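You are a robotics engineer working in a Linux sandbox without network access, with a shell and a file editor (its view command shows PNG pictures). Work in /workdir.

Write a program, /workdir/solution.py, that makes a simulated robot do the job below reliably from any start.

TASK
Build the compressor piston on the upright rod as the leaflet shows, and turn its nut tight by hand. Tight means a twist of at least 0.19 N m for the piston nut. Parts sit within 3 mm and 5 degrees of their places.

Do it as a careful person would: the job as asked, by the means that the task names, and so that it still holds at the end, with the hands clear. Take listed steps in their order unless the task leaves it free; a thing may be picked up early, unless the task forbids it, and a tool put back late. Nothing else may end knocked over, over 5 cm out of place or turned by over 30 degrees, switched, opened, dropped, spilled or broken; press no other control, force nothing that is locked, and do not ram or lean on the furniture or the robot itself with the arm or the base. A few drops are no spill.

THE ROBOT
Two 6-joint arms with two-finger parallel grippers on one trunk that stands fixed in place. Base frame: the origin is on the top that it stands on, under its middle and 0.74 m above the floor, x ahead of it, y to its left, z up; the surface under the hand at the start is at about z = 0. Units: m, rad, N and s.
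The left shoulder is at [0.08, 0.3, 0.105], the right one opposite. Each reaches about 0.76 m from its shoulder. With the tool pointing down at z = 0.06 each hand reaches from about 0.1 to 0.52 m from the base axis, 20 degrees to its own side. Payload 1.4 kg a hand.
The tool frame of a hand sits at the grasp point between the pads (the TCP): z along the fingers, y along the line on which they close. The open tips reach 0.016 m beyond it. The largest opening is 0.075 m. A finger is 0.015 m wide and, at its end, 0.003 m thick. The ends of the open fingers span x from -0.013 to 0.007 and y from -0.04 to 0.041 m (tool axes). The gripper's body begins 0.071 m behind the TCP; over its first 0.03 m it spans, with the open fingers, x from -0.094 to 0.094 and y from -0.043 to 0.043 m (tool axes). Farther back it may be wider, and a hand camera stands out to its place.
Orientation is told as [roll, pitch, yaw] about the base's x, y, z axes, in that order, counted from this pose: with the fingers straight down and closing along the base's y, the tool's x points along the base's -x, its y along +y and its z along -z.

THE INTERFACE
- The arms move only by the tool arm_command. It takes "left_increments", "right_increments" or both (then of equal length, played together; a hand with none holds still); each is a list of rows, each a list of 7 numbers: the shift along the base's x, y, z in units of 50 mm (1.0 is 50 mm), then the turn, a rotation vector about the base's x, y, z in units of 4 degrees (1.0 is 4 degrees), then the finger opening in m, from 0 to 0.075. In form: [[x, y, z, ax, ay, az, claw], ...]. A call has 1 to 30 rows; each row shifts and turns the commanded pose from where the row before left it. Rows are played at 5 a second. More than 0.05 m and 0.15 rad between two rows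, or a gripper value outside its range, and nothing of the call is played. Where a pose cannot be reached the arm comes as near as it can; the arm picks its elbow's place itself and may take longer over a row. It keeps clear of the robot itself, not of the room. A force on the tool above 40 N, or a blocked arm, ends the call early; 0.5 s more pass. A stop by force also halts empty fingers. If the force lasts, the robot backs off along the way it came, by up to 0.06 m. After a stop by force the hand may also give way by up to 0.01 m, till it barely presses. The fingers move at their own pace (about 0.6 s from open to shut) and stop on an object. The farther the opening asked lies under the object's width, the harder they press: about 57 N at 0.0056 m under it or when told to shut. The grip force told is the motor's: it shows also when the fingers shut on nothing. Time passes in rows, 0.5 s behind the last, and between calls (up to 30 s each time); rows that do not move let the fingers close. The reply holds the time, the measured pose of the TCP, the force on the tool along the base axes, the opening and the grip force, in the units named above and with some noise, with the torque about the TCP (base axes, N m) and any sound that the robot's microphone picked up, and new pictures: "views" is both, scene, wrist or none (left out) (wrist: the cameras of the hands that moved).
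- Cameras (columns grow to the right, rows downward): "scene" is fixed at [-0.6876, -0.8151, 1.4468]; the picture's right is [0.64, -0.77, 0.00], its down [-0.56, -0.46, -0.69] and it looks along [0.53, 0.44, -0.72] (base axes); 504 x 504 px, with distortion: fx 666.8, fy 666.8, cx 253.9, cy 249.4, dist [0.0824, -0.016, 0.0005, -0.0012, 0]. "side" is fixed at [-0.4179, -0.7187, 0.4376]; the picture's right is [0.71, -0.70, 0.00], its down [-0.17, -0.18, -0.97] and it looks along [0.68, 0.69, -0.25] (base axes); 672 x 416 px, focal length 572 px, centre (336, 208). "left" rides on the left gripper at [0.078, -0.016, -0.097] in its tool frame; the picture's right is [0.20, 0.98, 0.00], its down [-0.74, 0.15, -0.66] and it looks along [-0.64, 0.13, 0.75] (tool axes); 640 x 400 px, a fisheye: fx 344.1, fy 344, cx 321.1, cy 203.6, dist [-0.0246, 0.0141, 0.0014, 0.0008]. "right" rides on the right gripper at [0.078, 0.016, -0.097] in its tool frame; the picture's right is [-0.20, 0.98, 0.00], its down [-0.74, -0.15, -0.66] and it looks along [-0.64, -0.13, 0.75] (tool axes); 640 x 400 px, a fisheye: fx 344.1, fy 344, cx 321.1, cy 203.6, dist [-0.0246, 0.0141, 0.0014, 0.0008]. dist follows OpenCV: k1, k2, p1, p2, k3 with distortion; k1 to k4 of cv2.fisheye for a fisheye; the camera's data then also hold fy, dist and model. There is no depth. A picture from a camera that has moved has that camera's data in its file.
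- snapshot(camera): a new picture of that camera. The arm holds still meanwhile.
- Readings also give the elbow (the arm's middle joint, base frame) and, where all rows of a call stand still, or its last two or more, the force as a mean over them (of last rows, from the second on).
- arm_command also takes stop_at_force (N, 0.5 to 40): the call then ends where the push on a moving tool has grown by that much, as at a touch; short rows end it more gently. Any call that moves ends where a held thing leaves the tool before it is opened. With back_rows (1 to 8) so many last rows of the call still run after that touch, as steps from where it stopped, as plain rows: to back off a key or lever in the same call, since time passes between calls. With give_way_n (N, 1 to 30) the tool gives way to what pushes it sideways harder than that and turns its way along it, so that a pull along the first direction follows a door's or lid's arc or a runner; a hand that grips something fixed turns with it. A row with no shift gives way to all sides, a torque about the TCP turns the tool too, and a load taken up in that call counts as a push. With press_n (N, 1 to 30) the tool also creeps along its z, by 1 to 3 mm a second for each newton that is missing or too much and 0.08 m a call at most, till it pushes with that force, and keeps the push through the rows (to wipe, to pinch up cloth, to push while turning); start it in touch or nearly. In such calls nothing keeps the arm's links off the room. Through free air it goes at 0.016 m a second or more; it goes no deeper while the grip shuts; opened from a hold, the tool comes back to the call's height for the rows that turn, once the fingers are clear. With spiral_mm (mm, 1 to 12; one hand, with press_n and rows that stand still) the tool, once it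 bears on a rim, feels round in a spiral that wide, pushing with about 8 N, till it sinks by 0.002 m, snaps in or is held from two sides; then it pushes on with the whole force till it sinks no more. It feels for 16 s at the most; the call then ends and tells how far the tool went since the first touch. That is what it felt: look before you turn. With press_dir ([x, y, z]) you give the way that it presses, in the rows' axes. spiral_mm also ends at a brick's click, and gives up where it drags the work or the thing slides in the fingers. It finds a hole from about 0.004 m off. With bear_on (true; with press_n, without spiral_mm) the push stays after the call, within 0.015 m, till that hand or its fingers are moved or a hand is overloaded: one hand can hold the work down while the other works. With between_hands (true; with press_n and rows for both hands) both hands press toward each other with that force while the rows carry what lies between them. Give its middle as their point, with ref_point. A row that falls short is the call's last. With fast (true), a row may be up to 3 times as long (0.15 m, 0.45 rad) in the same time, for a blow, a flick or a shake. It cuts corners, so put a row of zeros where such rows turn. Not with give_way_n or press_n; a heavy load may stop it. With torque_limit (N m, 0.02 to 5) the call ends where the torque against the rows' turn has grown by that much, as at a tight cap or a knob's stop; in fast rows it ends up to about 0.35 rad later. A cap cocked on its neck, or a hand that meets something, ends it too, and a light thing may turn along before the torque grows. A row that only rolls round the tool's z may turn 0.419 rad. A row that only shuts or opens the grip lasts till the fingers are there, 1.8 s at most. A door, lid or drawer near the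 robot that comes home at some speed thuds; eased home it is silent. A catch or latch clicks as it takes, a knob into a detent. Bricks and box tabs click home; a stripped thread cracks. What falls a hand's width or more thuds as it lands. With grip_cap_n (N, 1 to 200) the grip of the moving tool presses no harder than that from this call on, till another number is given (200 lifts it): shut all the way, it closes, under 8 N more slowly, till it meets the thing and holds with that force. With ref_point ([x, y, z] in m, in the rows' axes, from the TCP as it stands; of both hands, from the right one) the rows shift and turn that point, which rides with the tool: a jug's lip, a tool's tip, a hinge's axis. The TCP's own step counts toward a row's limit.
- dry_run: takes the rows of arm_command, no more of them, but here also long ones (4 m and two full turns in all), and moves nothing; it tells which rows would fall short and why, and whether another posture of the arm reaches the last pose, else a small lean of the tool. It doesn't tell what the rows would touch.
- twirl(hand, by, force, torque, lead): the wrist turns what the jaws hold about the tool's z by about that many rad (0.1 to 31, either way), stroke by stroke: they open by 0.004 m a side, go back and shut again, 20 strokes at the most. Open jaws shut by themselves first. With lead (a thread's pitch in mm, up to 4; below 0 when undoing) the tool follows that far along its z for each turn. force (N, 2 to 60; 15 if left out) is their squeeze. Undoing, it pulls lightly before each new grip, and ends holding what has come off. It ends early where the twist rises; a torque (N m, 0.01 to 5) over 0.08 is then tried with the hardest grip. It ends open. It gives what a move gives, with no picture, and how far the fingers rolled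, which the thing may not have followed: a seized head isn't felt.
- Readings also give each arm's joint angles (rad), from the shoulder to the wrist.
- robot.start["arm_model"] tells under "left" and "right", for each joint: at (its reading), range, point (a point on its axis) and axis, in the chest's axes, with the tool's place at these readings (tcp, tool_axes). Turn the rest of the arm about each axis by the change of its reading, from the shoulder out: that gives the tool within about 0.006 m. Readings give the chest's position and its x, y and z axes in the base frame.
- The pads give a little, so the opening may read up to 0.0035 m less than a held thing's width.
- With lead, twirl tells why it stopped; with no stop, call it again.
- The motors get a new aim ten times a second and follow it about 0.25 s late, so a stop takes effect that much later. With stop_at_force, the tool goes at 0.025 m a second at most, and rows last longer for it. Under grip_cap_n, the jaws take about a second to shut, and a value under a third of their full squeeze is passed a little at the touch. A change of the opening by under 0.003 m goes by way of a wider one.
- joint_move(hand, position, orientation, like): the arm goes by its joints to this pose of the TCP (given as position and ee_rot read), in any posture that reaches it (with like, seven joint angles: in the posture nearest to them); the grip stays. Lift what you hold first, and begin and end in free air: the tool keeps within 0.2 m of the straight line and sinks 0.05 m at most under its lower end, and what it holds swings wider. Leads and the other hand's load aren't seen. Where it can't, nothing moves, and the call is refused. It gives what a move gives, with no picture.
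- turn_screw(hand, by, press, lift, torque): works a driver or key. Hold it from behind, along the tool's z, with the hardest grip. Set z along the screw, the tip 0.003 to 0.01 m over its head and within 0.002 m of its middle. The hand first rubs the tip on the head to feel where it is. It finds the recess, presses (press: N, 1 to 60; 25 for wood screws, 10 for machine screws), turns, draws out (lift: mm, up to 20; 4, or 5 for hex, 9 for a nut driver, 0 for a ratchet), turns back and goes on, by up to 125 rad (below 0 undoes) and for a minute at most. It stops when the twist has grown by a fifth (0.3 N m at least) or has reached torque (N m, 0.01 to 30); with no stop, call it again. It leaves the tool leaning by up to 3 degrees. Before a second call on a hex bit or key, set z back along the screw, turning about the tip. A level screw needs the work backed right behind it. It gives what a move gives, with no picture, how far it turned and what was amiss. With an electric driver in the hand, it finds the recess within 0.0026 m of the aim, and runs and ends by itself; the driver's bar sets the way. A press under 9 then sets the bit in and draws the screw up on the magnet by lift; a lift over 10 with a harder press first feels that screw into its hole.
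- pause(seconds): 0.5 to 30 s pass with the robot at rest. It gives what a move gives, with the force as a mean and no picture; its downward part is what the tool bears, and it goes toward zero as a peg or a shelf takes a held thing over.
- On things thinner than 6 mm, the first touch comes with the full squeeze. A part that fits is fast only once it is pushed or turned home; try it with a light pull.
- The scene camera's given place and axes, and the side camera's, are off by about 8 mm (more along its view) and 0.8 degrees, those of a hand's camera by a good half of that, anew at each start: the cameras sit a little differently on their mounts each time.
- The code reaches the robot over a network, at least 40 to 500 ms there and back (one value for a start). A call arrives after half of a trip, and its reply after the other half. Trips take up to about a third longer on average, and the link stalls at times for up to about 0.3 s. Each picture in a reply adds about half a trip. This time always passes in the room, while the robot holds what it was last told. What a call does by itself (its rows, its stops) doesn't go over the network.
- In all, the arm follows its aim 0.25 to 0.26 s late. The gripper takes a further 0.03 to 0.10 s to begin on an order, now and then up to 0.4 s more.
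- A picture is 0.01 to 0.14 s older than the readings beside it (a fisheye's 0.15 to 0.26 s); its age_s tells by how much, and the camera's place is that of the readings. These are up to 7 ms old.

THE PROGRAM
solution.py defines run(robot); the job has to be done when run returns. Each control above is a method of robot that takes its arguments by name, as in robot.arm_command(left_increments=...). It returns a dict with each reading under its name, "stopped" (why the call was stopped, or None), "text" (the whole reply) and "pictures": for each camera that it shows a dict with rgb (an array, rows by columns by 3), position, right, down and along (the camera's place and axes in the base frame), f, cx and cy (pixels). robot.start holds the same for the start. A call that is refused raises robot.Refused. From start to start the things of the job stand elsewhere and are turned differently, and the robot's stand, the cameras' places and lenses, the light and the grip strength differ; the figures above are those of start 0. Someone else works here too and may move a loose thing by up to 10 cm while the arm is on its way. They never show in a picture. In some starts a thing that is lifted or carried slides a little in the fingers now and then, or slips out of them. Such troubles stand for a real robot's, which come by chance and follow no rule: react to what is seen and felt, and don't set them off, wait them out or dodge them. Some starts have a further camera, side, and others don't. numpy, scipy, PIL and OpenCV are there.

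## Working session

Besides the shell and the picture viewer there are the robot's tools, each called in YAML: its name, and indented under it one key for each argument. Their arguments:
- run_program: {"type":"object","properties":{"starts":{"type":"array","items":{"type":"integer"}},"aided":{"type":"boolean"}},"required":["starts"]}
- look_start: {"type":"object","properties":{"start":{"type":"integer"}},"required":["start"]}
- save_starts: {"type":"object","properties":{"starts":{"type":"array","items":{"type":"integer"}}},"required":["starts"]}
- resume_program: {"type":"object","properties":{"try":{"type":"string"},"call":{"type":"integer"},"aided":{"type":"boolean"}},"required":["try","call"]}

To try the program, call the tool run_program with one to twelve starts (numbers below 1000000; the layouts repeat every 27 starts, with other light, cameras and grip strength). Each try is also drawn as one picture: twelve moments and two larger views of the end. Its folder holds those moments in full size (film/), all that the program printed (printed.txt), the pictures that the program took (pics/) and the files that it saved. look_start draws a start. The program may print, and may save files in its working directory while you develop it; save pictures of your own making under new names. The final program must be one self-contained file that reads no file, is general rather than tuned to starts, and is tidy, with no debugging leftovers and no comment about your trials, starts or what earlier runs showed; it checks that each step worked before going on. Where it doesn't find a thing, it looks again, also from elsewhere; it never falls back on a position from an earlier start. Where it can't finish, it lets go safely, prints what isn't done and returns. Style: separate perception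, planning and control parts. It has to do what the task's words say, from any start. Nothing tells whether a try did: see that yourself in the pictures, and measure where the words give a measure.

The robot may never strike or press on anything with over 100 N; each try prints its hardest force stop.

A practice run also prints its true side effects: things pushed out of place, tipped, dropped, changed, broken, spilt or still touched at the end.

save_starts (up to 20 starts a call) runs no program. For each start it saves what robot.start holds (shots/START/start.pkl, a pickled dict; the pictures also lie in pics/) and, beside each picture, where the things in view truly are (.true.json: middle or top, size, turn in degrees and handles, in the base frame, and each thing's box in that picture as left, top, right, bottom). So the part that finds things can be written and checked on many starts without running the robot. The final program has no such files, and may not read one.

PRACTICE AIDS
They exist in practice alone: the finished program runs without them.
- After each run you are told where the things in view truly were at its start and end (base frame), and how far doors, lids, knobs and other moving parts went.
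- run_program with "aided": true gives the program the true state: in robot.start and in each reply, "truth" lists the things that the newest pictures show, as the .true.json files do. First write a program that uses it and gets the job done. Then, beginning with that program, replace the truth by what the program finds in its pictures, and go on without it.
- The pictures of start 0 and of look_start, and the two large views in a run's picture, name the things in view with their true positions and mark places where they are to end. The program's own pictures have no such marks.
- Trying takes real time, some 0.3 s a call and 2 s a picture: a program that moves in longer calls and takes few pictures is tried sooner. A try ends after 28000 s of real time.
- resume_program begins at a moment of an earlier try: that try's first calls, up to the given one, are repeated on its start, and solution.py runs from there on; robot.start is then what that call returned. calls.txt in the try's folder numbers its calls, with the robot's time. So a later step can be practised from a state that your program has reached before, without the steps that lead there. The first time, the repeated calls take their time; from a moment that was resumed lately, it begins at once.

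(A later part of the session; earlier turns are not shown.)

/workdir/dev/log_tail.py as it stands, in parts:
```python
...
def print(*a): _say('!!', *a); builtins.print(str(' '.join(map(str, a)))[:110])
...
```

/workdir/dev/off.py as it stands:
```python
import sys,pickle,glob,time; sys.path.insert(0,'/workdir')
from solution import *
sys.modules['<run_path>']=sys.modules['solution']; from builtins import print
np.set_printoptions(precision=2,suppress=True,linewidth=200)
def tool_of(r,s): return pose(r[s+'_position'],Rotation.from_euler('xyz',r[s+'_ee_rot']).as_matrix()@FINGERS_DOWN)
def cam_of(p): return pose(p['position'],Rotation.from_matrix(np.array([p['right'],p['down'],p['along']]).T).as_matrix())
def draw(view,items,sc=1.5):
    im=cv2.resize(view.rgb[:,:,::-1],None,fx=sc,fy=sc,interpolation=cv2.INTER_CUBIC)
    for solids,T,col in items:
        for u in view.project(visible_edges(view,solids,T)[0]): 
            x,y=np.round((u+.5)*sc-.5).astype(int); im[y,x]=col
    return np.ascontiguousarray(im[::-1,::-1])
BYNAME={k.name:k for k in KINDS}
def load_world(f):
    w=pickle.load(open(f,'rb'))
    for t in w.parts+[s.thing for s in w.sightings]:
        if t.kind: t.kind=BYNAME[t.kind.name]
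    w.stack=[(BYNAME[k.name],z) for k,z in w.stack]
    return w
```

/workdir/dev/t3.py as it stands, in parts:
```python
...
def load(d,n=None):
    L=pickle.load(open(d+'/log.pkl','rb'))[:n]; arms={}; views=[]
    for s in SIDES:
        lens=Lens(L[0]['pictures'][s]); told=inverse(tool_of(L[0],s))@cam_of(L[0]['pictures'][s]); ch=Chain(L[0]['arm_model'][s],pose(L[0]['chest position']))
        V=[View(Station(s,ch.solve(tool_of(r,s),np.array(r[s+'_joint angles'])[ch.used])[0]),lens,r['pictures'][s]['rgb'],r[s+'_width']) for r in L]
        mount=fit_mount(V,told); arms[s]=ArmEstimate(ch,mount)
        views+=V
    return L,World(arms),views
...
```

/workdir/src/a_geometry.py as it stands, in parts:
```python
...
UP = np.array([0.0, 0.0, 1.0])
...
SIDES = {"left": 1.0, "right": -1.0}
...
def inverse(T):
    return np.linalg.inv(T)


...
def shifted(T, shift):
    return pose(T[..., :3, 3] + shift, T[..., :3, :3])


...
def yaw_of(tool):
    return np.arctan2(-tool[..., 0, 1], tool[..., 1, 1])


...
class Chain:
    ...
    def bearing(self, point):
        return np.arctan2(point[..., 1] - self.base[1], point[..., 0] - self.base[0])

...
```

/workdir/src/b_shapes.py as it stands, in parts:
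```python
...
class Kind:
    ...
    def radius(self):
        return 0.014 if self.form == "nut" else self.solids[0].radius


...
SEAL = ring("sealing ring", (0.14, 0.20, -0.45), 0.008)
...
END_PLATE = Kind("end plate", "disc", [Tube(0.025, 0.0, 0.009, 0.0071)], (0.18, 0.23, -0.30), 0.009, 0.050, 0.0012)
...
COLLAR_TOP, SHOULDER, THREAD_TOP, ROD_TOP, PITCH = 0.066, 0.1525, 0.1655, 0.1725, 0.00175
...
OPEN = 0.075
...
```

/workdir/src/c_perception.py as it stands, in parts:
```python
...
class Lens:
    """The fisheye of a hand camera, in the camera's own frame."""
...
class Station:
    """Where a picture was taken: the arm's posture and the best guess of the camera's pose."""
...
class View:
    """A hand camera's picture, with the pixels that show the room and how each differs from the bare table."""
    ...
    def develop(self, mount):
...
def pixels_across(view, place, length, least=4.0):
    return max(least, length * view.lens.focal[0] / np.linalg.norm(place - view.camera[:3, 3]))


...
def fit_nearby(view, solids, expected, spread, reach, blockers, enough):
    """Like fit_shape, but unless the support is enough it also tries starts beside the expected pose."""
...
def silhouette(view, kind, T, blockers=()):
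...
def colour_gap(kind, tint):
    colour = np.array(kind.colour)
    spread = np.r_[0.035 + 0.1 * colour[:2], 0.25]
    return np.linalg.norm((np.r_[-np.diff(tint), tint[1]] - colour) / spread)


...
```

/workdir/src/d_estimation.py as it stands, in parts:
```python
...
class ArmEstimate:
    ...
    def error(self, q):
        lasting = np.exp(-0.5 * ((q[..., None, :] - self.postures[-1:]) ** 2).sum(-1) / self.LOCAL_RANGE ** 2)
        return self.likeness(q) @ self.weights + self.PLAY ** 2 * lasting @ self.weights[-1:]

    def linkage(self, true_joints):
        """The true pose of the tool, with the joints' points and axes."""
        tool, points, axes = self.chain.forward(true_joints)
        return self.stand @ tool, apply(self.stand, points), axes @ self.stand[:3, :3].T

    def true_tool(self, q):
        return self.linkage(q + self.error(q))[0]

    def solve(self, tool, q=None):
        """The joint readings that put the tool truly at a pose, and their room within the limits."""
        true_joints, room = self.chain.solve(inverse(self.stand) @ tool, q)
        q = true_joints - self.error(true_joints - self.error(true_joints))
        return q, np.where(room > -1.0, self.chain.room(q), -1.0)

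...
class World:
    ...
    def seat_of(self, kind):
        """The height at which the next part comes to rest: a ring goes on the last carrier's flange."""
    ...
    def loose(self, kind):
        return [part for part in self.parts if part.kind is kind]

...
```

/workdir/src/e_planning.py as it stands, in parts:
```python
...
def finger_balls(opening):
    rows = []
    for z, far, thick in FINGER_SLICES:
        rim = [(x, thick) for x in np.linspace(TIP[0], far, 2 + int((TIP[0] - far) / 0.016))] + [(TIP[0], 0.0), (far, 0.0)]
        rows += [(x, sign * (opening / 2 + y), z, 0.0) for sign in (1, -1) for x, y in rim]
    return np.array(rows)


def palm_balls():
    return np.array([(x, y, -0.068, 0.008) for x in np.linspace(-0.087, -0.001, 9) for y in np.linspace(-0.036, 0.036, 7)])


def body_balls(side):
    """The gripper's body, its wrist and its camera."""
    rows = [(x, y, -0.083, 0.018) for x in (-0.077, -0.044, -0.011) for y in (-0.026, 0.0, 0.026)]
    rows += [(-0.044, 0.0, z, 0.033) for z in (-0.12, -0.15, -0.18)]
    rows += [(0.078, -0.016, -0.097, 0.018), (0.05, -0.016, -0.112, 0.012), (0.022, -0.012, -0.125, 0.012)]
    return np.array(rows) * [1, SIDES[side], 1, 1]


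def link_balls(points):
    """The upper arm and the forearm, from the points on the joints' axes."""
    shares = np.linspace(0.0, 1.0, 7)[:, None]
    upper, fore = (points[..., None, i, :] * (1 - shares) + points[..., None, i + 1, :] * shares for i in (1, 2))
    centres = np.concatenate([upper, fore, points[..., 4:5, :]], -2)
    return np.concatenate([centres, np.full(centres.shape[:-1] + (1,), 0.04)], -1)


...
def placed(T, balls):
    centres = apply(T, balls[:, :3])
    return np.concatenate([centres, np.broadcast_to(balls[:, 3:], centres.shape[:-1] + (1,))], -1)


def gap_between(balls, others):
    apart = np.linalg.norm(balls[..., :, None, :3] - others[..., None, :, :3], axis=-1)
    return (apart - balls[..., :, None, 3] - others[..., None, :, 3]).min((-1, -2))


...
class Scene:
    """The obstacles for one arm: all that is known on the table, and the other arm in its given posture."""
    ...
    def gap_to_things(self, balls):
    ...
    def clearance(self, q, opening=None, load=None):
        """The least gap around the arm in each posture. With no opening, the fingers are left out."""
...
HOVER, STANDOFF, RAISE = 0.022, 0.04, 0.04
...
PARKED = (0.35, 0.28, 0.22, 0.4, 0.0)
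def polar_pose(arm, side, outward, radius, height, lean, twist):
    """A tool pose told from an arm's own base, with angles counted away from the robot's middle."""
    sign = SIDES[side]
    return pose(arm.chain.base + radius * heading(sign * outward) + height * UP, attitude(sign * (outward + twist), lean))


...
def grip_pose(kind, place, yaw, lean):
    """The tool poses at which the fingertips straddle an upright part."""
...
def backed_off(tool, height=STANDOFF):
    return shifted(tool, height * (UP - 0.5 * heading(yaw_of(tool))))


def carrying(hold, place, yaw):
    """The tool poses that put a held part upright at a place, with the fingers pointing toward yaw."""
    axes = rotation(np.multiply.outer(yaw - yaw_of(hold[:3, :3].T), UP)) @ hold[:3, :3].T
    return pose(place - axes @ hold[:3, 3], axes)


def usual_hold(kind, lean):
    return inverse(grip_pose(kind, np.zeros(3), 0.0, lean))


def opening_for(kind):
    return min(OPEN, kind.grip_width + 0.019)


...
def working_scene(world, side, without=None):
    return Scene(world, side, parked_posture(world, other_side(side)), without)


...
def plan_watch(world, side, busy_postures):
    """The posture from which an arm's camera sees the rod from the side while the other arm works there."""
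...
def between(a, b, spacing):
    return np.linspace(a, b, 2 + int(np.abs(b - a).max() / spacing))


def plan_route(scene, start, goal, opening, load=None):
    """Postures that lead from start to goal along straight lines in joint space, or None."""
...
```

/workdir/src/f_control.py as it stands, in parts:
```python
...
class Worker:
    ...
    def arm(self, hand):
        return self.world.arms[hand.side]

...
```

View /workdir/dev/t.png

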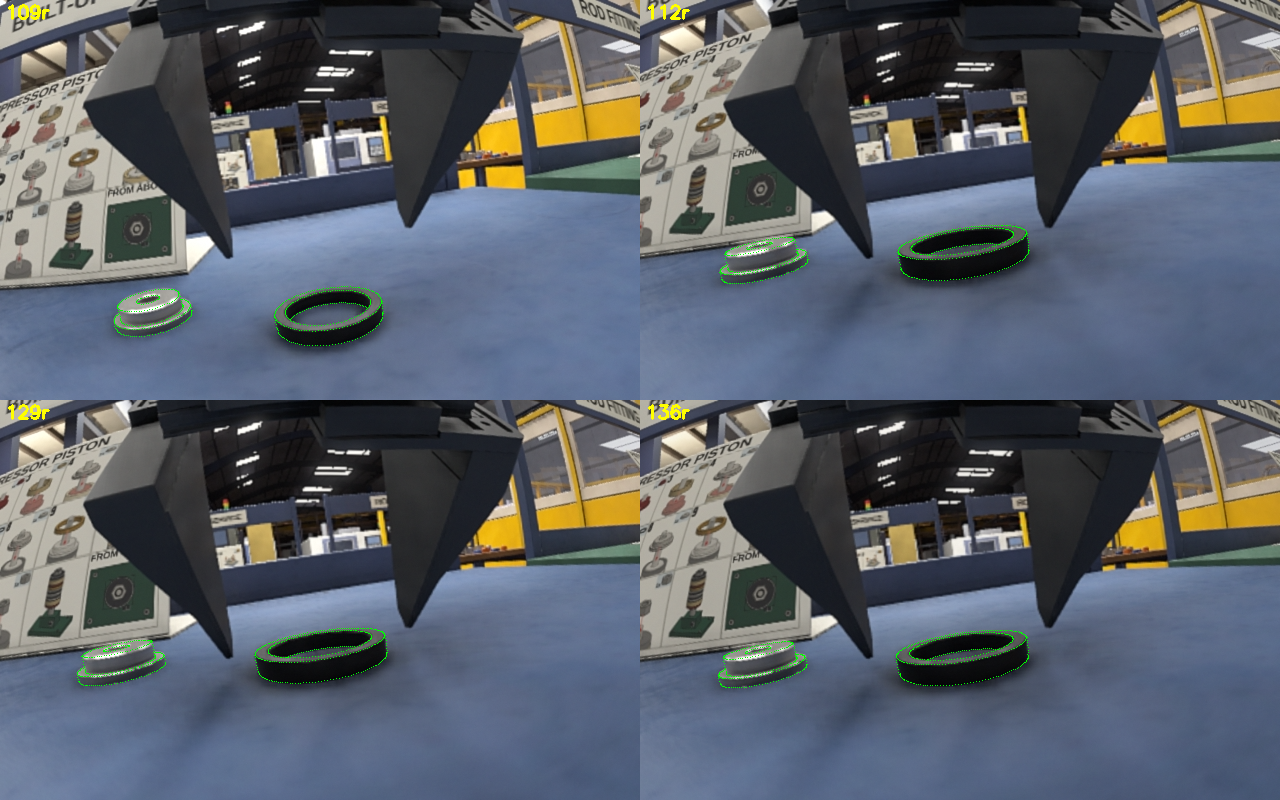

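```bash
cd /workdir && export OMP_NUM_THREADS=1 && cat > dev/t21.py <<'E'
from off import *
import collections
out=collections.defaultdict(list)
for d in sys.argv[1:]:
    L=pickle.load(open(d+'/log.pkl','rb')); VV=pickle.load(open(d+'/views.pkl','rb'))
    for i,s,cam,fix,stack,held,mount,parts in VV:
        near=[(k,T) for k,T in parts if np.linalg.norm(T[:3,3]-cam[:3,3])<0.2 and T[2,3]<0.01]
        if not near or held or s not in L[i]['pictures']: continue
        p=dict(L[i]['pictures'][s]); p['rgb']=cv2.imdecode(p['rgb'],1)
        v=View(Station(s,None,cam),Lens(p),p['rgb'],L[i][s+'_width']).develop(mount)
        tool=cam@inverse(mount)
        k,T=min(near,key=lambda e:np.linalg.norm(e[1][:3,3]-tool[:3,3]))
        if np.linalg.norm(T[:3,3]-tool[:3,3])>0.06: continue
        kind=BYNAME[k]
        fit=fit_nearby(v,kind.solids,T,[0.004]*3+[0.015,0.015,0.1],pixels_across(v,T[:3,3],0.003),[],0.8)
        if not fit: print(d,i,k,'nofit'); continue
        o=silhouette(v,kind,fit.pose)
        out[k].append([fit.support,fit.seen,o.inside,o.contrast,*(np.r_[-np.diff(o.tint),o.tint[1]]),colour_gap(kind,o.tint)])
for k,a in out.items():
    a=np.array(a); print(k,len(a),BYNAME[k].colour); print('  min',a.min(0),'\n  med',np.median(a,0),'\n  max',a.max(0))
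E
python dev/t21.py runs/012_start0 runs/012_start2 runs/015_start*
```

```text
tall carrier 16 (0.89, 0.3, -0.6)
  min [ 0.81  1.    1.    0.56  0.86  0.22 -1.38  1.07] 
  med [ 0.87  1.    1.    0.74  0.95  0.27 -1.08  2.14] 
  max [ 0.91  1.    1.    1.    1.06  0.36 -0.71  3.24]
rider band 15 (0.24, 0.44, 0.2)
  min [ 0.9   1.    1.    0.62  0.19  0.38 -0.42  0.21] 
  med [0.95 1.   1.   0.74 0.23 0.43 0.06 0.6 ] 
  max [0.97 1.   1.   0.99 0.26 0.47 0.28 2.54]
short carrier 25 (0.17, 0.25, 0.42)
  min [ 0.74  1.    0.93  0.59  0.13  0.17 -0.26  0.08] 
  med [0.84 1.   0.98 0.75 0.17 0.24 0.3  0.9 ] 
  max [0.89 1.   1.   0.99 0.21 0.31 0.68 2.99]
sealing ring 22 (0.14, 0.2, -0.45)
  min [ 0.82  1.    0.96  0.43  0.06  0.07 -1.68  1.42] 
  med [ 0.91  1.    0.99  0.77  0.1   0.11 -1.28  3.55] 
  max [ 0.99  1.    1.    0.99  0.16  0.18 -0.78  5.55]
breaker ring 7 (0.33, 0.76, 0.18)
  min [ 0.93  1.    1.    0.61  0.33  0.78 -0.27  0.95] 
  med [ 0.97  1.    1.    0.93  0.4   0.88 -0.07  1.84] 
  max [0.98 1.   1.   0.99 0.41 0.97 0.13 2.35]
end plate 7 (0.18, 0.23, -0.3)
  min [ 0.93  1.    0.97  0.97  0.15  0.21 -0.38  0.26] 
  med [ 0.96  1.    0.99  0.99  0.16  0.22 -0.17  0.58] 
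  max [ 0.99  1.    1.    1.    0.18  0.24 -0.08  1.06]
piston nut 6 (0.17, 0.23, 0.16)
  min [ 0.82  1.    0.76  0.74  0.07  0.11 -0.59  0.81] 
  med [0.85 1.   0.81 0.79 0.15 0.21 0.28 1.16] 
  max [0.9  1.   0.88 0.87 0.18 0.27 0.96 4.13]
```

```bash
cd /workdir && grep -n "TIGHTEN" -A32 runs/015_start3/dev.txt | cut -c1-150 | head -70; grep -c . runs/015_start*/dev.txt; grep -h "^!!" runs/015_start*/dev.txt
```

```text
686:TIGHTEN 
687-  #441 t856 l F[-1  0  0] Tz0.01 w23.2 lag[ 0  0  0 -8  0  5]  
688-  #442 t858 l F[1 0 0] Tz0.14 w23.2 lag[ 1  0  0 -5  2 44]  
689-    twist 0.13 yaw -29.6
690-  #443 t859 l F[0 1 0] Tz0.19 w23.2 lag[ 1  0  0 -2  6 47]  
691-    twist 0.18 yaw -32.1
692-  #444 t860 l F[ 1 -1  1] Tz0.21 w23.2 lag[ 1  0  0 -7  3 40]  
693-    twist 0.21 yaw -34.7
694-  #445 t862 l F[ 0 -1  1] Tz0.21 w23.2 lag[ 1  0  0 -4  5 44]  
695-    twist 0.21 yaw -36.5
696-  #446 t864 l F[-1  0  0] Tz0.25 w23.2 lag[ 1  1  0 -6  4 48]  
697-    twist 0.26 yaw -38.3
698-  #447 t865 l F[0 0 1] Tz0.25 w23.1 lag[ 1  1  0 -4  5 52]  
699-    twist 0.25 yaw -39.7
700-  #448 t866 l F[ 0 -1  0] Tz0.32 w23.1 lag[ 1  1  0 -3  5 54]  
701-    twist 0.33 yaw -41.3
702-  #449 t868 l F[-1 -1  0] Tz0.35 w23.1 lag[  1   0   0 -10   5  51]  
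703-    twist 0.36 yaw -42.5
704-  #450 t869 l F[-2  0  0] Tz0.38 w23.1 lag[ 1  0  0 -7  6 55]  
705-    twist 0.39 yaw -43.1
706-  #451 t871 l F[-1  0  0] Tz0.38 w23.1 lag[ 1  0  0 -8  7 54]  
707-    twist 0.39 yaw -43.8
708-LET_GO 
709-  #452 t872 l F[-1  0  0] Tz0.03 w43.2 lag[ 0  0  0 -2  1 25]  
710-  #453 t873 l F[-1  0 -1] Tz-0.06 w43.2 lag[ 1  0 -2  3  4 15]  
711-EMPTY_HANDS 
712-  #454 t876 l F[-1  0 -1] Tz-0.04 w75.3 lag[ 2 -3  0  4  2  5]  
runs/015_start1/dev.txt:572
runs/015_start11/dev.txt:740
runs/015_start3/dev.txt:712
runs/015_start4/dev.txt:730
runs/015_start5/dev.txt:771
runs/015_start8/dev.txt:279
!! short carrier: the left arm's move ended early: stopped in row 7 (left hand): the held thing left the tool; the commanded pose is now the measured one
!! short carrier: it is no longer where it was
!! short carrier: the right arm's move ended early: stopped in row 1 (right hand): the held thing left the tool; the commanded pose is now the measured one
!! sealing ring: the right arm's move ended early: stopped in row 12 (right hand): the held thing left the tool; the commanded pose is now the measured one
!! end plate: there is no way to take it
!! end plate: there is no way to take it
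!! end plate: there is no way to take it
!! end plate: there is no way to take it
!! end plate: there is no way to take it
!! end plate: there is no way to take it
!! end plate: there is no way to take it
!! Not done: the end plate could not be mounted
!! sealing ring: there is no clear way for the left arm
!! piston nut: it is no longer where it was
!! tall carrier: the left arm's move ended early: stopped in row 8 (left hand): the held thing left the tool; the commanded pose is now the measured one
!! sealing ring: it is no longer where it was
!! sealing ring: it is no longer where it was
!! sealing ring: it is no longer where it was
!! sealing ring: it is no longer where it was
!! sealing ring: it is no longer where it was
!! sealing ring: it is no longer where it was
!! sealing ring: it is no longer where it was
!! sealing ring: it is no longer where it was
!! Not done: the sealing ring could not be mounted
```

```bash
cd /workdir && grep -n -B7 -A14 "left the tool; the commanded pose is now the measured one$" runs/015_start1/dev.txt runs/015_start5/dev.txt | cut -c10-190 | grep -v "^--" | awk '!seen[$0]++' | head -120
```

```text
start1/dev.txt-116-  #81 t188 l F[ 0  0 -1] Tz0.02 w58.9 lag[1 0 1 0 0 0]  
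start1/dev.txt-117-  #82 t190 l F[-1  1  1] Tz-0.02 w38.6 lag[ 1 -1  2 -5 -3  0]  
start1/dev.txt-118-  #83 t191 l F[ 0  1 -2] Tz0.01 w38.6 lag[ 0  4 -4 17  6  1]  
start1/dev.txt-119-  #84 t192 l F[ 0  0 -1] Tz0.02 w38.6 lag[-1  4 -4 17  6 -1] pic 
start1/dev.txt-120-   aloft l sup 0.88 seen 0.83 moved [-0.8  1.4  0.6] [ 0.6 -0.2]
start1/dev.txt-121-   view found 5 fix shift [-0.1  0.  -0.2]
start1/dev.txt-122-CARRY_OVER 
start1/dev.txt:123:  #85 t196 l F[ 0 -1  0] Tz0.02 w0.0 lag[0 0 0 0 0 0]  stopped in row 7 (left hand): the held thing left the tool; the commanded pose is now the measured one
start1/dev.txt:124:!! short carrier: the left arm's move ended early: stopped in row 7 (left hand): the held thing left the tool; the commanded pose is now the measured one
start1/dev.txt-125-EMPTY_HANDS 
start1/dev.txt-126-LET_GO 
start1/dev.txt-127-  #86 t197 l F[0 0 0] Tz0.01 w74.8 lag[ 0  0  0  1 -1 -3]  
start1/dev.txt-128-  #87 t198 l F[0 0 0] Tz-0.02 w74.8 lag[ 1 -1  0 -2 -4 -4]  
start1/dev.txt-129-FIND_STRAYS 
start1/dev.txt-130-SEARCH 
start1/dev.txt-131-  #88 t200 l F[0 0 0] Tz0.01 w74.8 lag[-1  0  2 -8 -6 -4]  
start1/dev.txt-132-  #89 t200 l F[1 0 0] Tz-0.02 w74.8 lag[-1  0  2 -8 -6 -2] pic 
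start1/dev.txt-133-   view found 6 fix shift [-1.1 -0.6 -0.2]
start1/dev.txt-134-  #90 t206 l F[-2  0 -1] Tz-0.01 w74.8 lag[  1   1   2   6 -11  -2]  
start1/dev.txt-135-  #91 t213 r F[0 1 0] Tz-0.02 w74.9 lag[-4  0  2  6  2  2]  
start1/dev.txt-136-  #92 t214 r F[-1  0 -1] Tz0.00 w74.9 lag[-4  0  2  6  2  2] pic 
start1/dev.txt-137-   view found 4 fix shift [-0.2  2.5 -1.2] NEW short carrier [197.   13.5]
start1/dev.txt-138-SEARCH 

start1/dev.txt-155-   view found 1  shift [-0.  -0.2 -0.6]
start1/dev.txt-156-  #100 t234 r F[-1  0 -1] Tz0.00 w59.6 lag[-1 -1  4 -9 -8  1]  
start1/dev.txt-157-  #101 t235 r F[1 0 0] Tz-0.01 w59.6 lag[  0  -1   4  -8 -12   3]  
start1/dev.txt-158-  #102 t236 r F[0 0 0] Tz0.03 w59.6 lag[  0   0   4  -7 -10  -1]  
start1/dev.txt-159-  #103 t237 r F[0 0 0] Tz-0.01 w59.6 lag[ 0  0  3 -4 -7 -1]  
start1/dev.txt-160-  #104 t238 r F[0 0 0] Tz0.00 w38.6 lag[ 0  0  4 -3 -8  3]  
start1/dev.txt-161-  #105 t239 r F[0 0 0] Tz-0.02 w39.7 lag[-6 -1 -4 -8 11  2]  
start1/dev.txt:162:  #106 t241 r F[-1  0  0] Tz-0.02 w0.0 lag[0 0 0 0 0 0] pic stopped in row 1 (right hand): the held thing left the tool; the commanded pose is now the measured on
start1/dev.txt:163:!! short carrier: the right arm's move ended early: stopped in row 1 (right hand): the held thing left the tool; the commanded pose is now the measured one
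start1/dev.txt-164-EMPTY_HANDS 
start1/dev.txt-165-LET_GO 
start1/dev.txt-166-  #107 t242 r F[0 0 0] Tz0.04 w74.8 lag[ 0  0  0  0  0 -2]  
start1/dev.txt-167-  #108 t243 r F[0 0 0] Tz-0.03 w74.8 lag[ 1  0 -3 -2  6 -2]  
start1/dev.txt-168-FIND_STRAYS 
start1/dev.txt-169-SEARCH 
start1/dev.txt-170-  #109 t245 r F[-2  1 -1] Tz-0.05 w74.8 lag[-1  0  1  0 -8 -2]  
start1/dev.txt-171-  #110 t246 r F[-1  0  0] Tz0.00 w74.8 lag[-1  0  1  0 -8 -2] pic 
start1/dev.txt-172-   view found 2  shift [-0.1  0.1  0. ] NEW short carrier [ 473.6 -215.5]
start1/dev.txt-173-SEARCH 
start1/dev.txt-174-PICK short carrier right at [ 473.6 -215.5] lean 0.78 yaw 0.20 score -0.6
start1/dev.txt-175-  #111 t251 r F[1 0 0] Tz0.02 w58.8 lag[ 1  0  0 -2  5  2]  
start1/dev.txt-176-  #112 t252 r F[0 0 0] Tz0.00 w58.8 lag[ 0  0 -1 -2  7  2] pic 
start1/dev.txt-177-   view found 2  shift [ 0.1 -1.   0.1]
start1/dev.txt-317-  #204 t399 r F[ 1 -1  0] Tz0.02 w70.8 lag[ 0  1  2  0  0 -4]  
start1/dev.txt-318-  #205 t401 r F[1 0 1] Tz-0.01 w50.4 lag[ 0  1  1 -1 -2 -4]  
start1/dev.txt-319-  #206 t402 r F[ 0 -1 -1] Tz0.00 w50.4 lag[-1  1 -2  0  4 -5]  
start1/dev.txt-320-  #207 t403 r F[-1  1 -1] Tz-0.01 w50.4 lag[ 0  1 -2  0  4 -5] pic 
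start1/dev.txt-321-   aloft r sup 0.97 seen 0.87 moved [-0.1  0.2 -0. ] [-0.7  0.1]
start1/dev.txt-322-   view found 1  shift [-0.3 -0.1 -0.1]
start1/dev.txt-323-CARRY_OVER 
start1/dev.txt:324:  #208 t407 r F[2 0 0] Tz0.03 w0.1 lag[0 0 0 0 0 0]  stopped in row 12 (right hand): the held thing left the tool; the commanded pose is now the measured one
start1/dev.txt:325:!! sealing ring: the right arm's move ended early: stopped in row 12 (right hand): the held thing left the tool; the commanded pose is now the measured one
start1/dev.txt-326-EMPTY_HANDS 
start1/dev.txt-327-LET_GO 
start1/dev.txt-328-  #209 t408 r F[0 0 0] Tz-0.01 w74.5 lag[ 0  0  0 -5 -1  0]  
start1/dev.txt-329-  #210 t410 r F[ 0  0 -1] Tz-0.02 w74.5 lag[ 1  0 -2 -7  3 -3]  
start1/dev.txt-330-FIND_STRAYS 
start1/dev.txt-331-SEARCH 
start1/dev.txt-332-  #211 t411 r F[0 0 0] Tz0.02 w74.5 lag[ 0  2  2  4 -8  4]  
start1/dev.txt-333-  #212 t412 r F[0 0 1] Tz-0.03 w74.5 lag[ 0  2  2  4 -8  4] pic 
start1/dev.txt-334-   view found 4 fix shift [-0.4  0.4  0.1] NEW sealing ring [ 330.4 -237.8]
start1/dev.txt-335-SEARCH 
start1/dev.txt-336-PICK sealing ring right at [ 330.4 -237.8] lean 0.38 yaw 0.23 score -0.3
start1/dev.txt-337-  #213 t417 r F[1 1 1] Tz0.05 w71.5 lag[ 1  2 -1 -6 -4  5]  
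start1/dev.txt-338-  #214 t418 r F[1 0 0] Tz-0.02 w71.5 lag[ 1  1 -1 -5 -1  5] pic 
start1/dev.txt-339-   view found 3 fix shift [ 0.6  0.7 -0. ]
start5/dev.txt-18-  #19 t72 l F[-1  0  0] Tz0.00 w59.0 lag[-1  2 -3  5  3  1]  
start5/dev.txt-19-  #20 t73 l F[ 1 -1  0] Tz0.02 w38.9 lag[ 0  1 -1  7  2  3]  
start5/dev.txt-20-  #21 t75 l F[0 0 0] Tz-0.01 w38.9 lag[-1  3 -7 18  6  2]  
start5/dev.txt-21-  #22 t76 l F[ 0  0 -1] Tz0.00 w38.9 lag[-1  3 -8 18  6  2] pic 
start5/dev.txt-22-   aloft l sup 0.89 seen 0.83 moved [-1.6  0.9  0.9] [ 0.1 -0.1]
start5/dev.txt-23-   view found 5 fix shift [-0.9  0.4 -0.5]
start5/dev.txt-24-CARRY_OVER 
start5/dev.txt:25:  #23 t80 l F[0 0 0] Tz-0.02 w0.1 lag[0 0 0 0 0 0] part[ -1.2  -2.6 194.3] tilt[-0.2  0. ]  stopped in row 8 (left hand): the held thing left the tool; the command
start5/dev.txt:26:!! tall carrier: the left arm's move ended early: stopped in row 8 (left hand): the held thing left the tool; the commanded pose is now the measured one
start5/dev.txt-27-EMPTY_HANDS 
start5/dev.txt-28-LET_GO 
start5/dev.txt-29-  #24 t82 l F[0 0 0] Tz0.00 w74.4 lag[-1 -1  0  0  0 -4]  
start5/dev.txt-30-  #25 t83 l F[ 1  1 -2] Tz-0.04 w74.4 lag[ 0 -2 -4  8  5 -3]  
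start5/dev.txt-31-FIND_STRAYS 
start5/dev.txt-32-SEARCH 
start5/dev.txt-33-  #26 t87 l F[0 0 0] Tz0.01 w74.4 lag[  0  -2   0  -2  -2 -11]  
start5/dev.txt-34-  #27 t90 r F[ 0 -1  0] Tz-0.02 w75.2 lag[ 3 -3 -1 -1  0 -8]  
start5/dev.txt-35-  #28 t91 r F[0 1 0] Tz-0.04 w75.2 lag[ 2 -2 -1  1 -1 -4] pic 
start5/dev.txt-36-   view found 8 fix shift [ 0.5 -1.4  0.1] NEW tall carrier [246.8 -92.5]
start5/dev.txt-37-SEARCH 
start5/dev.txt-38-PICK tall carrier right at [246.8 -92.5] lean 0.84 yaw 0.84 score -1.1
start5/dev.txt-39-  #29 t96 r F[0 0 0] Tz-0.01 w59.1 lag[ 3 -1 -2 -4  1 -4]  
start5/dev.txt-40-  #30 t98 r F[ 0  1 -1] Tz-0.03 w59.1 lag[ 3 -1 -2 -6  2 -4] pic 
```

```bash
cd /workdir && export OMP_NUM_THREADS=1 && cat dev/t14.py dev/t3.py; ls runs/015_start1 dev/*.pkl; cat > dev/t22.py <<'E'
from off import *
def load_state(f):
    w=pickle.load(open(f,'rb'))[0]
    for t in w.parts+[s.thing for s in w.sightings]:
        if t.kind: t.kind=BYNAME[t.kind.name]
    w.stack=[(BYNAME[k.name],z) for k,z in w.stack]
    return w
if __name__=='__main__':
    w=load_state('runs/015_start1/state_10.pkl')
    print(w.fixture.place,[(p.kind.name,p.place) for p in w.parts])
    part=w.loose(END_PLATE)[0]
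    for side in SIDES:
        sc=working_scene(w,side,part); b=sc.arm.chain.bearing(part.place); print(side,sc.arm.chain.radius(part.place))
        for lean in (-0.45,-0.3,-0.15,0,0.15,0.3,0.46,0.62,0.78):
            row=[]
            for turn in np.linspace(-1.6,1.6,9):
                tool=grip_pose(END_PLATE,part.place,b+turn,lean)
                q,room=sc.arm.solve(np.stack([tool,backed_off(tool),shifted(tool,RAISE*UP)]))
                g=sc.clearance(q,opening_for(END_PLATE)).min() if room.min()>-1 else np.nan
                row.append('%5.2f/%4.0f'%(room.min(),g*1000))
            print('%5.2f'%lean,*row)
E
python dev/t22.py
```

```text
from off import *
import json
def truth_world(i):
    T={}
    for f in glob.glob('/workdir/shots/%d/pics/*.true.json'%i):
        d=json.load(open(f))
        for t in (d if isinstance(d,list) else d['things']): T[tuple(t['centre'])]=t
    return T
for f in sorted(glob.glob('dev/w_start*.pkl'))[int(sys.argv[1])::2]:
    w=load_world(f); out=[]; t0=time.time(); at={s:parked_posture(w,s) for s in SIDES}; legs=''
    if not w.loose(END_PLATE): w.parts.append(Thing(END_PLATE,np.array([.144,.27,0])))
    for k in LEAFLET_ORDER:
        g=plan_grips(w,k); tag=''
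        if not g:
            g=plan_grips(w,k,False); tag='RELOC'
            if not g: out.append('NONE'+str(w.loose(k)[0].place)); w.parts.remove(w.loose(k)[0]); w.stack.append((k,w.seat_of(k))); continue
            g0=g[0]; w.parts.remove(g0.part); hold=usual_hold(k,g0.lean); T=plan_set_down(working_scene(w,g0.side),k,hold)
            tag+='%s %.2f %s'%(g0.side[0],g0.lean,g0.part.place[:2]); w.parts.append(Thing.at(k,T@hold)); g=plan_grips(w,k)
        g=g[0]; sc=working_scene(w,g.side); arm=w.arms[g.side]
        r=plan_route(sc,at[g.side],arm.solve(backed_off(g.pose))[0],opening_for(k)); legs+=str(len(r)) if r else 'X'
        w.parts.remove(g.part); sc=working_scene(w,g.side); hold=usual_hold(k,g.lean); yaw,s=plan_mounting(sc,k,hold)
        top=arm.solve(carrying(hold,w.fixture.place+(ROD_TOP+HOVER)*UP,yaw))[0]
        r=plan_route(sc,arm.solve(shifted(g.pose,RAISE*UP))[0],top,k.grip_width,load_balls(k,hold)); legs+=(str(len(r)) if r else 'X')+' '
        at={s:parked_posture(w,s) for s in SIDES}; at[g.side]=top
        out.append('%s%s%.2f/%.1f/%.1f'%(tag,g.side[0],g.lean,g.yaw-arm.chain.bearing(g.part.place),g.score))
        if k is NUT: out.append('span %.0f'%np.degrees(np.subtract(*plan_strokes(sc,hold))))
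        w.stack.append((k,w.seat_of(k)))
    print(f[6:-4],' '.join(out),'|',legs,'%.0fs'%(time.time()-t0))
from off import *
def load(d,n=None):
    L=pickle.load(open(d+'/log.pkl','rb'))[:n]; arms={}; views=[]
    for s in SIDES:
        lens=Lens(L[0]['pictures'][s]); told=inverse(tool_of(L[0],s))@cam_of(L[0]['pictures'][s]); ch=Chain(L[0]['arm_model'][s],pose(L[0]['chest position']))
        V=[View(Station(s,ch.solve(tool_of(r,s),np.array(r[s+'_joint angles'])[ch.used])[0]),lens,r['pictures'][s]['rgb'],r[s+'_width']) for r in L]
        mount=fit_mount(V,told); arms[s]=ArmEstimate(ch,mount)
        views+=V
    return L,World(arms),views
def report(d,L,w):
    truth={tuple(t['centre']):t for r in L for t in r['truth'] if t['name']!='leaflet'}
    TP=np.array([k[:2] for k in truth]); TN=[t['name'] for t in truth.values()]; XY=[];E=[];bad=[];cnt=np.zeros(len(TP),int)
    for p in w.parts:
        e=np.linalg.norm(TP-p.place[:2],axis=1); j=e.argmin(); n=sum(s.thing is p for s in w.sightings)
        if e[j]<0.03 and TN[j]==p.kind.name: E.append(p.place[:2]-TP[j]); cnt[j]+=n; XY.append(TP[j])
        else: bad.append((p.kind.name,p.place[:2],n))
    E=np.array(E)*1000; XY=np.array(XY); XY-=XY.mean(0); tq=XY[:,::-1]*[-1,1]; sc=(E*XY).sum()/(XY**2).sum(); E=E-tq*(E*tq).sum()/(tq**2).sum(); chi=np.array([(s.misfit()[0]**2).sum() for s in w.sightings])
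    print(d[9:],'sc %.1f'%sc,cnt,'sd',E.std(0),'fix',sum(s.thing is w.fixture for s in w.sightings),'chi',np.percentile(chi,[50,90]),bad,[(TN[j],TP[j]) for j in np.where(cnt==0)[0]])
if __name__=='__main__':
  for d in sorted(glob.glob('runs/006_start*'))[int(sys.argv[1])::2]:
    t0=time.time(); L,w,views=load(d); w.discover(views); report(d,L,w)
    pickle.dump(w,open('dev/w_%s.pkl'%d[9:],'wb'))
dev/col0.pkl
dev/col1.pkl
dev/fing3.pkl
dev/fsets.pkl
dev/poses004.pkl
dev/poses004b.pkl
dev/t6.pkl
dev/w_start0.pkl
dev/w_start1.pkl
dev/w_start10.pkl
dev/w_start11.pkl
dev/w_start12.pkl
dev/w_start14.pkl
dev/w_start17.pkl
dev/w_start2.pkl
dev/w_start3.pkl
dev/w_start4.pkl
dev/w_start5.pkl
dev/w_start8.pkl

runs/015_start1:
calls.txt
dev.txt
film
film.png
log.pkl
pics
printed.txt
solution.py
start.pkl
state_0.pkl
state_1.pkl
state_10.pkl
state_2.pkl
state_3.pkl
state_4.pkl
state_5.pkl
state_6.pkl
state_7.pkl
state_8.pkl
state_9.pkl
views.pkl
[ 0.28 -0.05  0.  ] [('end plate', array([0.14, 0.27, 0.  ])), ('piston nut', array([ 0.41, -0.26,  0.  ]))]
left 0.08499282949257474
-0.45  0.22/ -40  0.22/ -39  0.22/ -33  0.21/ -39  0.20/ -36  0.21/ -24  0.22/ -34  0.23/ -39  0.22/ -47
-0.30  0.21/ -43  0.23/ -41  0.23/ -37  0.23/ -45  0.23/ -40  0.23/ -24  0.23/ -37  0.23/ -41  0.22/ -52
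-0.15  0.21/ -43  0.23/ -42  0.24/ -39  0.25/ -46  0.25/ -44  0.25/ -24  0.25/ -39  0.23/ -43  0.21/ -52
 0.00  0.20/ -46  0.23/ -44  0.25/ -40  0.26/ -49  0.27/ -50  0.27/ -30  0.25/ -40  0.23/ -47  0.20/ -51
 0.15  0.16/ -50  0.20/ -44  0.23/ -44  0.26/ -57  0.27/ -60  0.26/ -36  0.24/ -44  0.21/ -52  0.17/ -50
 0.30  0.11/ -52  0.15/ -44  0.20/ -48  0.24/ -60  0.26/ -65  0.25/ -38  0.21/ -48  0.16/ -56  0.11/ -49
 0.46 -0.13/ -50  0.07/ -47  0.10/ -53  0.16/ -54  0.23/ -60  0.17/ -41  0.10/ -53  0.07/ -57 -0.19/ -50
 0.62 -0.36/ -46 -0.15/ -54 -0.03/ -58 -0.08/ -57 -1.00/ nan -0.09/ -57 -0.03/ -59 -0.22/ -54 -0.43/ -48
 0.78 -0.54/ -39 -0.41/ -58 -0.31/ -62 -0.37/ -72 -0.26/ -67 -0.46/ -72 -0.39/ -65 -0.48/ -53 -0.61/ -45
right 0.5807226414324937
-0.45 -1.00/ nan -1.00/ nan -1.00/ nan -1.00/ nan -1.00/ nan -1.00/ nan -1.00/ nan -1.00/ nan -1.00/ nan
-0.30 -1.00/ nan -1.00/ nan -1.00/ nan -1.00/ nan -1.00/ nan -1.00/ nan -1.00/ nan -1.00/ nan -1.00/ nan
-0.15 -1.00/ nan -1.00/ nan -1.00/ nan -1.00/ nan -1.00/ nan -1.00/ nan -1.00/ nan -1.00/ nan -1.00/ nan
 0.00 -1.00/ nan -1.00/ nan -1.00/ nan -1.00/ nan -1.00/ nan -1.00/ nan -1.00/ nan -1.00/ nan -1.00/ nan
 0.15 -1.00/ nan -1.00/ nan -1.00/ nan -1.00/ nan -1.00/ nan -1.00/ nan -1.00/ nan -1.00/ nan -1.00/ nan
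 0.30 -1.00/ nan -1.00/ nan -1.00/ nan -1.00/ nan -1.00/ nan -1.00/ nan -1.00/ nan -1.00/ nan -1.00/ nan
 0.46 -1.00/ nan -1.00/ nan -1.00/ nan -1.00/ nan -1.00/ nan -1.00/ nan -1.00/ nan -1.00/ nan -1.00/ nan
 0.62 -1.00/ nan -1.00/ nan -1.00/ nan  0.73/ -39  0.84/ -48  0.73/ -40 -1.00/ nan -1.00/ nan -1.00/ nan
 0.78 -1.00/ nan -1.00/ nan  0.73/ -52  1.09/ -43  1.20/ -43  1.10/ -23  0.73/ -12 -1.00/ nan -1.00/ nan
```

```bash
cd /workdir && export OMP_NUM_THREADS=1 && cat > dev/t23.py <<'E'
from t22 import *
w=load_state('runs/015_start1/state_10.pkl'); part=w.loose(END_PLATE)[0]
def terms(self,q,opening):
    tool, points, _ = self.arm.linkage(q + self.arm.error(q))
    links, body, palm = link_balls(points), placed(tool, body_balls(self.side)), placed(tool, palm_balls())
    extras = [finger_balls(opening)]
    hand = np.concatenate([body, palm] + [placed(tool, balls) for balls in extras], -2)
    coarse = np.concatenate([body] + [placed(tool, balls[::3]) for balls in extras], -2)
    shoulder = np.array([[*self.arm.chain.base[:2], z, 0.06] for z in (0.02, 0.07)])
    return np.array([(body[..., 2] - body[..., 3]).min(-1) + 0.003, self.gap_to_things(hand),
                   self.gap_to_things(links[..., 3:, :]) - 0.01, gap_between(links, self.other) - 0.02,
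                   gap_between(coarse, self.other) - 0.02, gap_between(coarse, shoulder) - 0.018,
                   gap_between(coarse, links[..., :5, :]) - 0.015]).min(-1)
for park in (0.35,1.2):
  oq=w.arms['left'].solve(polar_pose(w.arms['left'],'left',park,*PARKED[1:]))[0]
  sc=Scene(w,'right',oq,part); b=sc.arm.chain.bearing(part.place); print('park',park,b)
  for lean in (0.7,0.78,0.84):
    for turn in (0,0.4,0.6,0.8,1.0):
        tool=grip_pose(END_PLATE,part.place,b+turn,lean)
        q,room=sc.arm.solve(np.stack([tool,backed_off(tool),shifted(tool,RAISE*UP)]))
        print(lean,turn,room.min().round(2),(terms(sc,q,opening_for(END_PLATE))*1000).round())
print(w.arms['left'].chain.points, w.arms['left'].chain.limits)
E
python dev/t23.py; python - <<'E'
import cv2,numpy as np,glob
fs=sorted(glob.glob('/workdir/shots/1/pics/*.png')); print(fs)
im=cv2.imread([f for f in fs if 'scene' in f][0]); cv2.imwrite('/workdir/dev/t.png',cv2.resize(im,None,fx=2,fy=2,interpolation=cv2.INTER_CUBIC))
E
```

```text
park 0.35 1.430446981630465
0.7 0 1.03 [ 26. -13.  38.   4. -48. 335. 254.]
0.7 0.4 0.92 [ 26. -10.  56.  27. -32. 343. 257.]
0.7 0.6 0.79 [ 26.  -5.  63.  37. -27. 358. 260.]
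0.7 0.8 0.56 [ 26.   2.  70.  30. -22. 379. 262.]
0.7 1.0 -1.0 [ 26.   9.  49.  30. -14. 399. 248.]
0.78 0 1.2 [ 15. -13.  38.  15. -43. 333. 250.]
0.78 0.4 1.1 [ 15.  -9.  59.  39. -23. 340. 254.]
0.78 0.6 0.96 [ 15.  -4.  67.  49. -18. 356. 258.]
0.78 0.8 0.73 [ 15.   3.  74.  41. -12. 377. 262.]
0.78 1.0 -1.0 [ 15.  10.  57.  30.  -5. 403. 261.]
0.84 0 1.32 [  7. -13.  38.  23. -38. 331. 247.]
0.84 0.4 1.18 [  7.  -9.  61.  48. -17. 339. 252.]
0.84 0.6 1.02 [  7.  -4.  71.  58. -11. 355. 257.]
0.84 0.8 0.85 [  7.   3.  78.  50.  -5. 377. 261.]
0.84 1.0 0.47 [  7.  10.  78.  37.   2. 403. 262.]
park 1.2 1.430446981630465
0.7 0 1.03 [ 26. -13.  38.  12. -34. 335. 254.]
0.7 0.4 0.92 [ 26. -10.  56.  36. -21. 343. 257.]
0.7 0.6 0.79 [ 26.  -5.  63.  46. -14. 358. 260.]
0.7 0.8 0.56 [ 26.   2.  70.  54.  -9. 379. 262.]
0.7 1.0 -1.0 [ 26.   9.  49.  61.   1. 399. 248.]
0.78 0 1.2 [ 15. -13.  38.  22. -30. 333. 250.]
0.78 0.4 1.1 [ 15.  -9.  59.  47. -12. 340. 254.]
0.78 0.6 0.96 [ 15.  -4.  67.  58.  -5. 356. 258.]
0.78 0.8 0.73 [ 15.   3.  74.  67.   0. 377. 262.]
0.78 1.0 -1.0 [ 15.  10.  57.  75.   8. 403. 261.]
0.84 0 1.32 [  7. -13.  38.  30. -26. 331. 247.]
0.84 0.4 1.18 [  7.  -9.  61.  56.  -6. 339. 252.]
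0.84 0.6 1.02 [  7.  -4.  71.  67.   1. 355. 257.]
0.84 0.8 0.85 [  7.   3.  78.  76.   7. 377. 261.]
0.84 1.0 0.47 [  7.  10.  78.  84.  14. 403. 262.]
[[0.06 0.3  0.06]
 [0.08 0.3  0.1 ]
 [0.19 0.3  0.34]
 [0.45 0.3  0.35]
 [0.48 0.3  0.27]
 [0.44 0.3  0.24]] [[-2.58  3.02]
 [-1.54  2.06]
 [ 0.03  3.05]
 [-1.54  1.54]
 [ 0.03  3.11]
 [-2.06  2.06]]
['/workdir/shots/1/pics/000_left.png', '/workdir/shots/1/pics/000_right.png', '/workdir/shots/1/pics/000_scene.png', '/workdir/shots/1/pics/000_side.png']
```

View /workdir/dev/t.png

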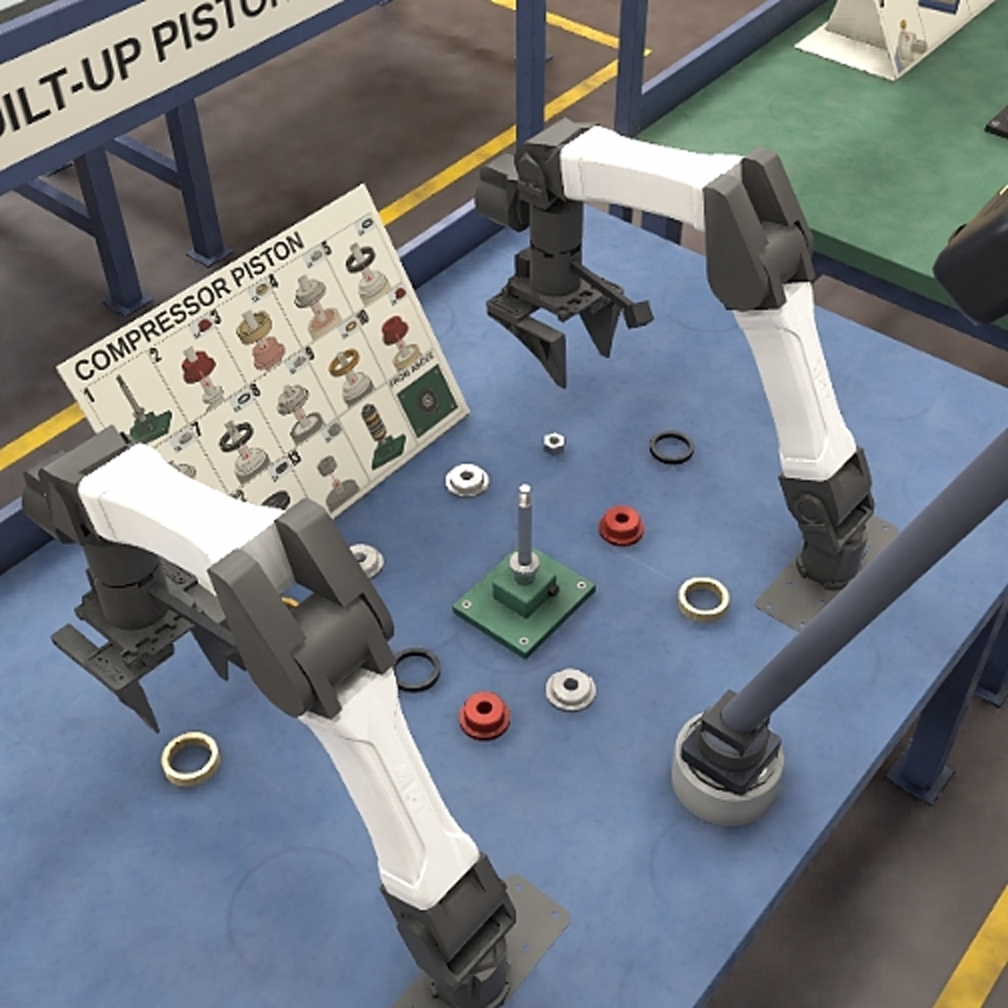

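```bash
cd /workdir && export OMP_NUM_THREADS=1 && grep -n -B8 -A3 "no clear way" runs/015_start11/dev.txt | cut -c1-150; grep INSTALL runs/015_start11/dev.txt | head -8
```

```text
148-  #102 t206 r F[0 0 0] Tz0.01 w71.3 lag[ 0  1  3  4 -3  4]  
149-  #103 t208 r F[0 0 0] Tz0.00 w50.3 lag[ 0  0  3  4 -3  2]  
150-  #104 t209 r F[1 0 0] Tz-0.05 w50.3 lag[  0  -1  -5 -12   0   5]  
151-  #105 t210 r F[0 0 0] Tz-0.02 w50.3 lag[  0  -1  -5 -12   0   5] pic 
152-   aloft r sup 0.87 seen 0.81 moved [-0.8 -1.4  0.3] [1.  0.2]
153-   view found 3 fix shift [-0.6 -0.5 -0.2]
154-CARRY_OVER 
155-  #106 t214 r F[-2 -3 -1] Tz-0.02 w50.3 lag[-3  0  1 -3  3  4] part[ -2.7  -0.  195.1] tilt[0.2 0.2]  
156:!! sealing ring: there is no clear way for the left arm
157-EMPTY_HANDS 
158-SET_DOWN 
159-  #107 t216 r F[0 0 0] Tz0.03 w50.3 lag[-2  0  2 -1  2  4] part[ -2.1  -0.2 195.7] tilt[0.1 0.1]  
INSTALL tall carrier after call 8
INSTALL rider band after call 43
INSTALL short carrier after call 66
INSTALL sealing ring after call 94
INSTALL short carrier after call 141
INSTALL sealing ring after call 169
INSTALL short carrier after call 191
INSTALL breaker ring after call 218
```

```bash
cd /workdir && export OMP_NUM_THREADS=1 && cat > dev/t24.py <<'E'
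from t22 import *
w=load_state('runs/015_start11/state_3.pkl'); L=pickle.load(open('runs/015_start11/log.pkl','rb')); r=L[106]
J={s:np.array(r[s+'_joint angles'])[w.arms[s].chain.used] for s in SIDES}; print(J,w.fixture.place)
hold=usual_hold(SEAL,0.38); yaw=yaw_of(tool_of(r,'right'))
print('yaw',yaw, 'lean', np.arccos(-tool_of(r,'right')[2,2]))
hold=usual_hold(SEAL,np.arccos(-tool_of(r,'right')[2,2]))
ps=[w.arms['right'].solve(carrying(hold,w.fixture.place+z*UP,yaw))[0] for z in (ROD_TOP+HOVER,w.seat_of(SEAL))]
q=plan_watch(w,'left',ps); print(q, w.arms['left'].true_tool(q)[:3,3])
sc=Scene(w,'left',J['right']); print(sc.clearance(np.stack([J['left'],q]),OPEN)*1000, sc.clearance(between(J['left'],q,0.05),OPEN)*1000, w.arms['left'].true_tool(between(J['left'],q,0.1))[:,2,3])
print(plan_route(sc,J['left'],q,OPEN))
E
python dev/t24.py
```

```text
{'left': array([-0.34, -0.09,  1.54,  1.34,  1.62, -0.04]), 'right': array([1.06, 0.72, 0.64, 0.97, 1.55, 0.03])} [0.34 0.19 0.  ]
yaw 1.0592269941776074 lean 0.8095511082154213
[ 0.9  -0.78  2.21  1.26  1.96  0.56] [0.17 0.21 0.16]
[69.66 17.79] [ 69.66  58.76  44.65  31.02  18.04   5.96  -4.72 -13.15 -20.3  -31.92 -40.17 -38.59 -41.93 -40.55 -42.01 -35.49 -25.97 -20.94 -14.27  -6.54  -3.37   0.24   5.61  10.21  14.21  17.79] [0.22 0.22 0.22 0.22 0.21 0.21 0.2  0.2  0.19 0.19 0.18 0.17 0.16 0.16]
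None
```

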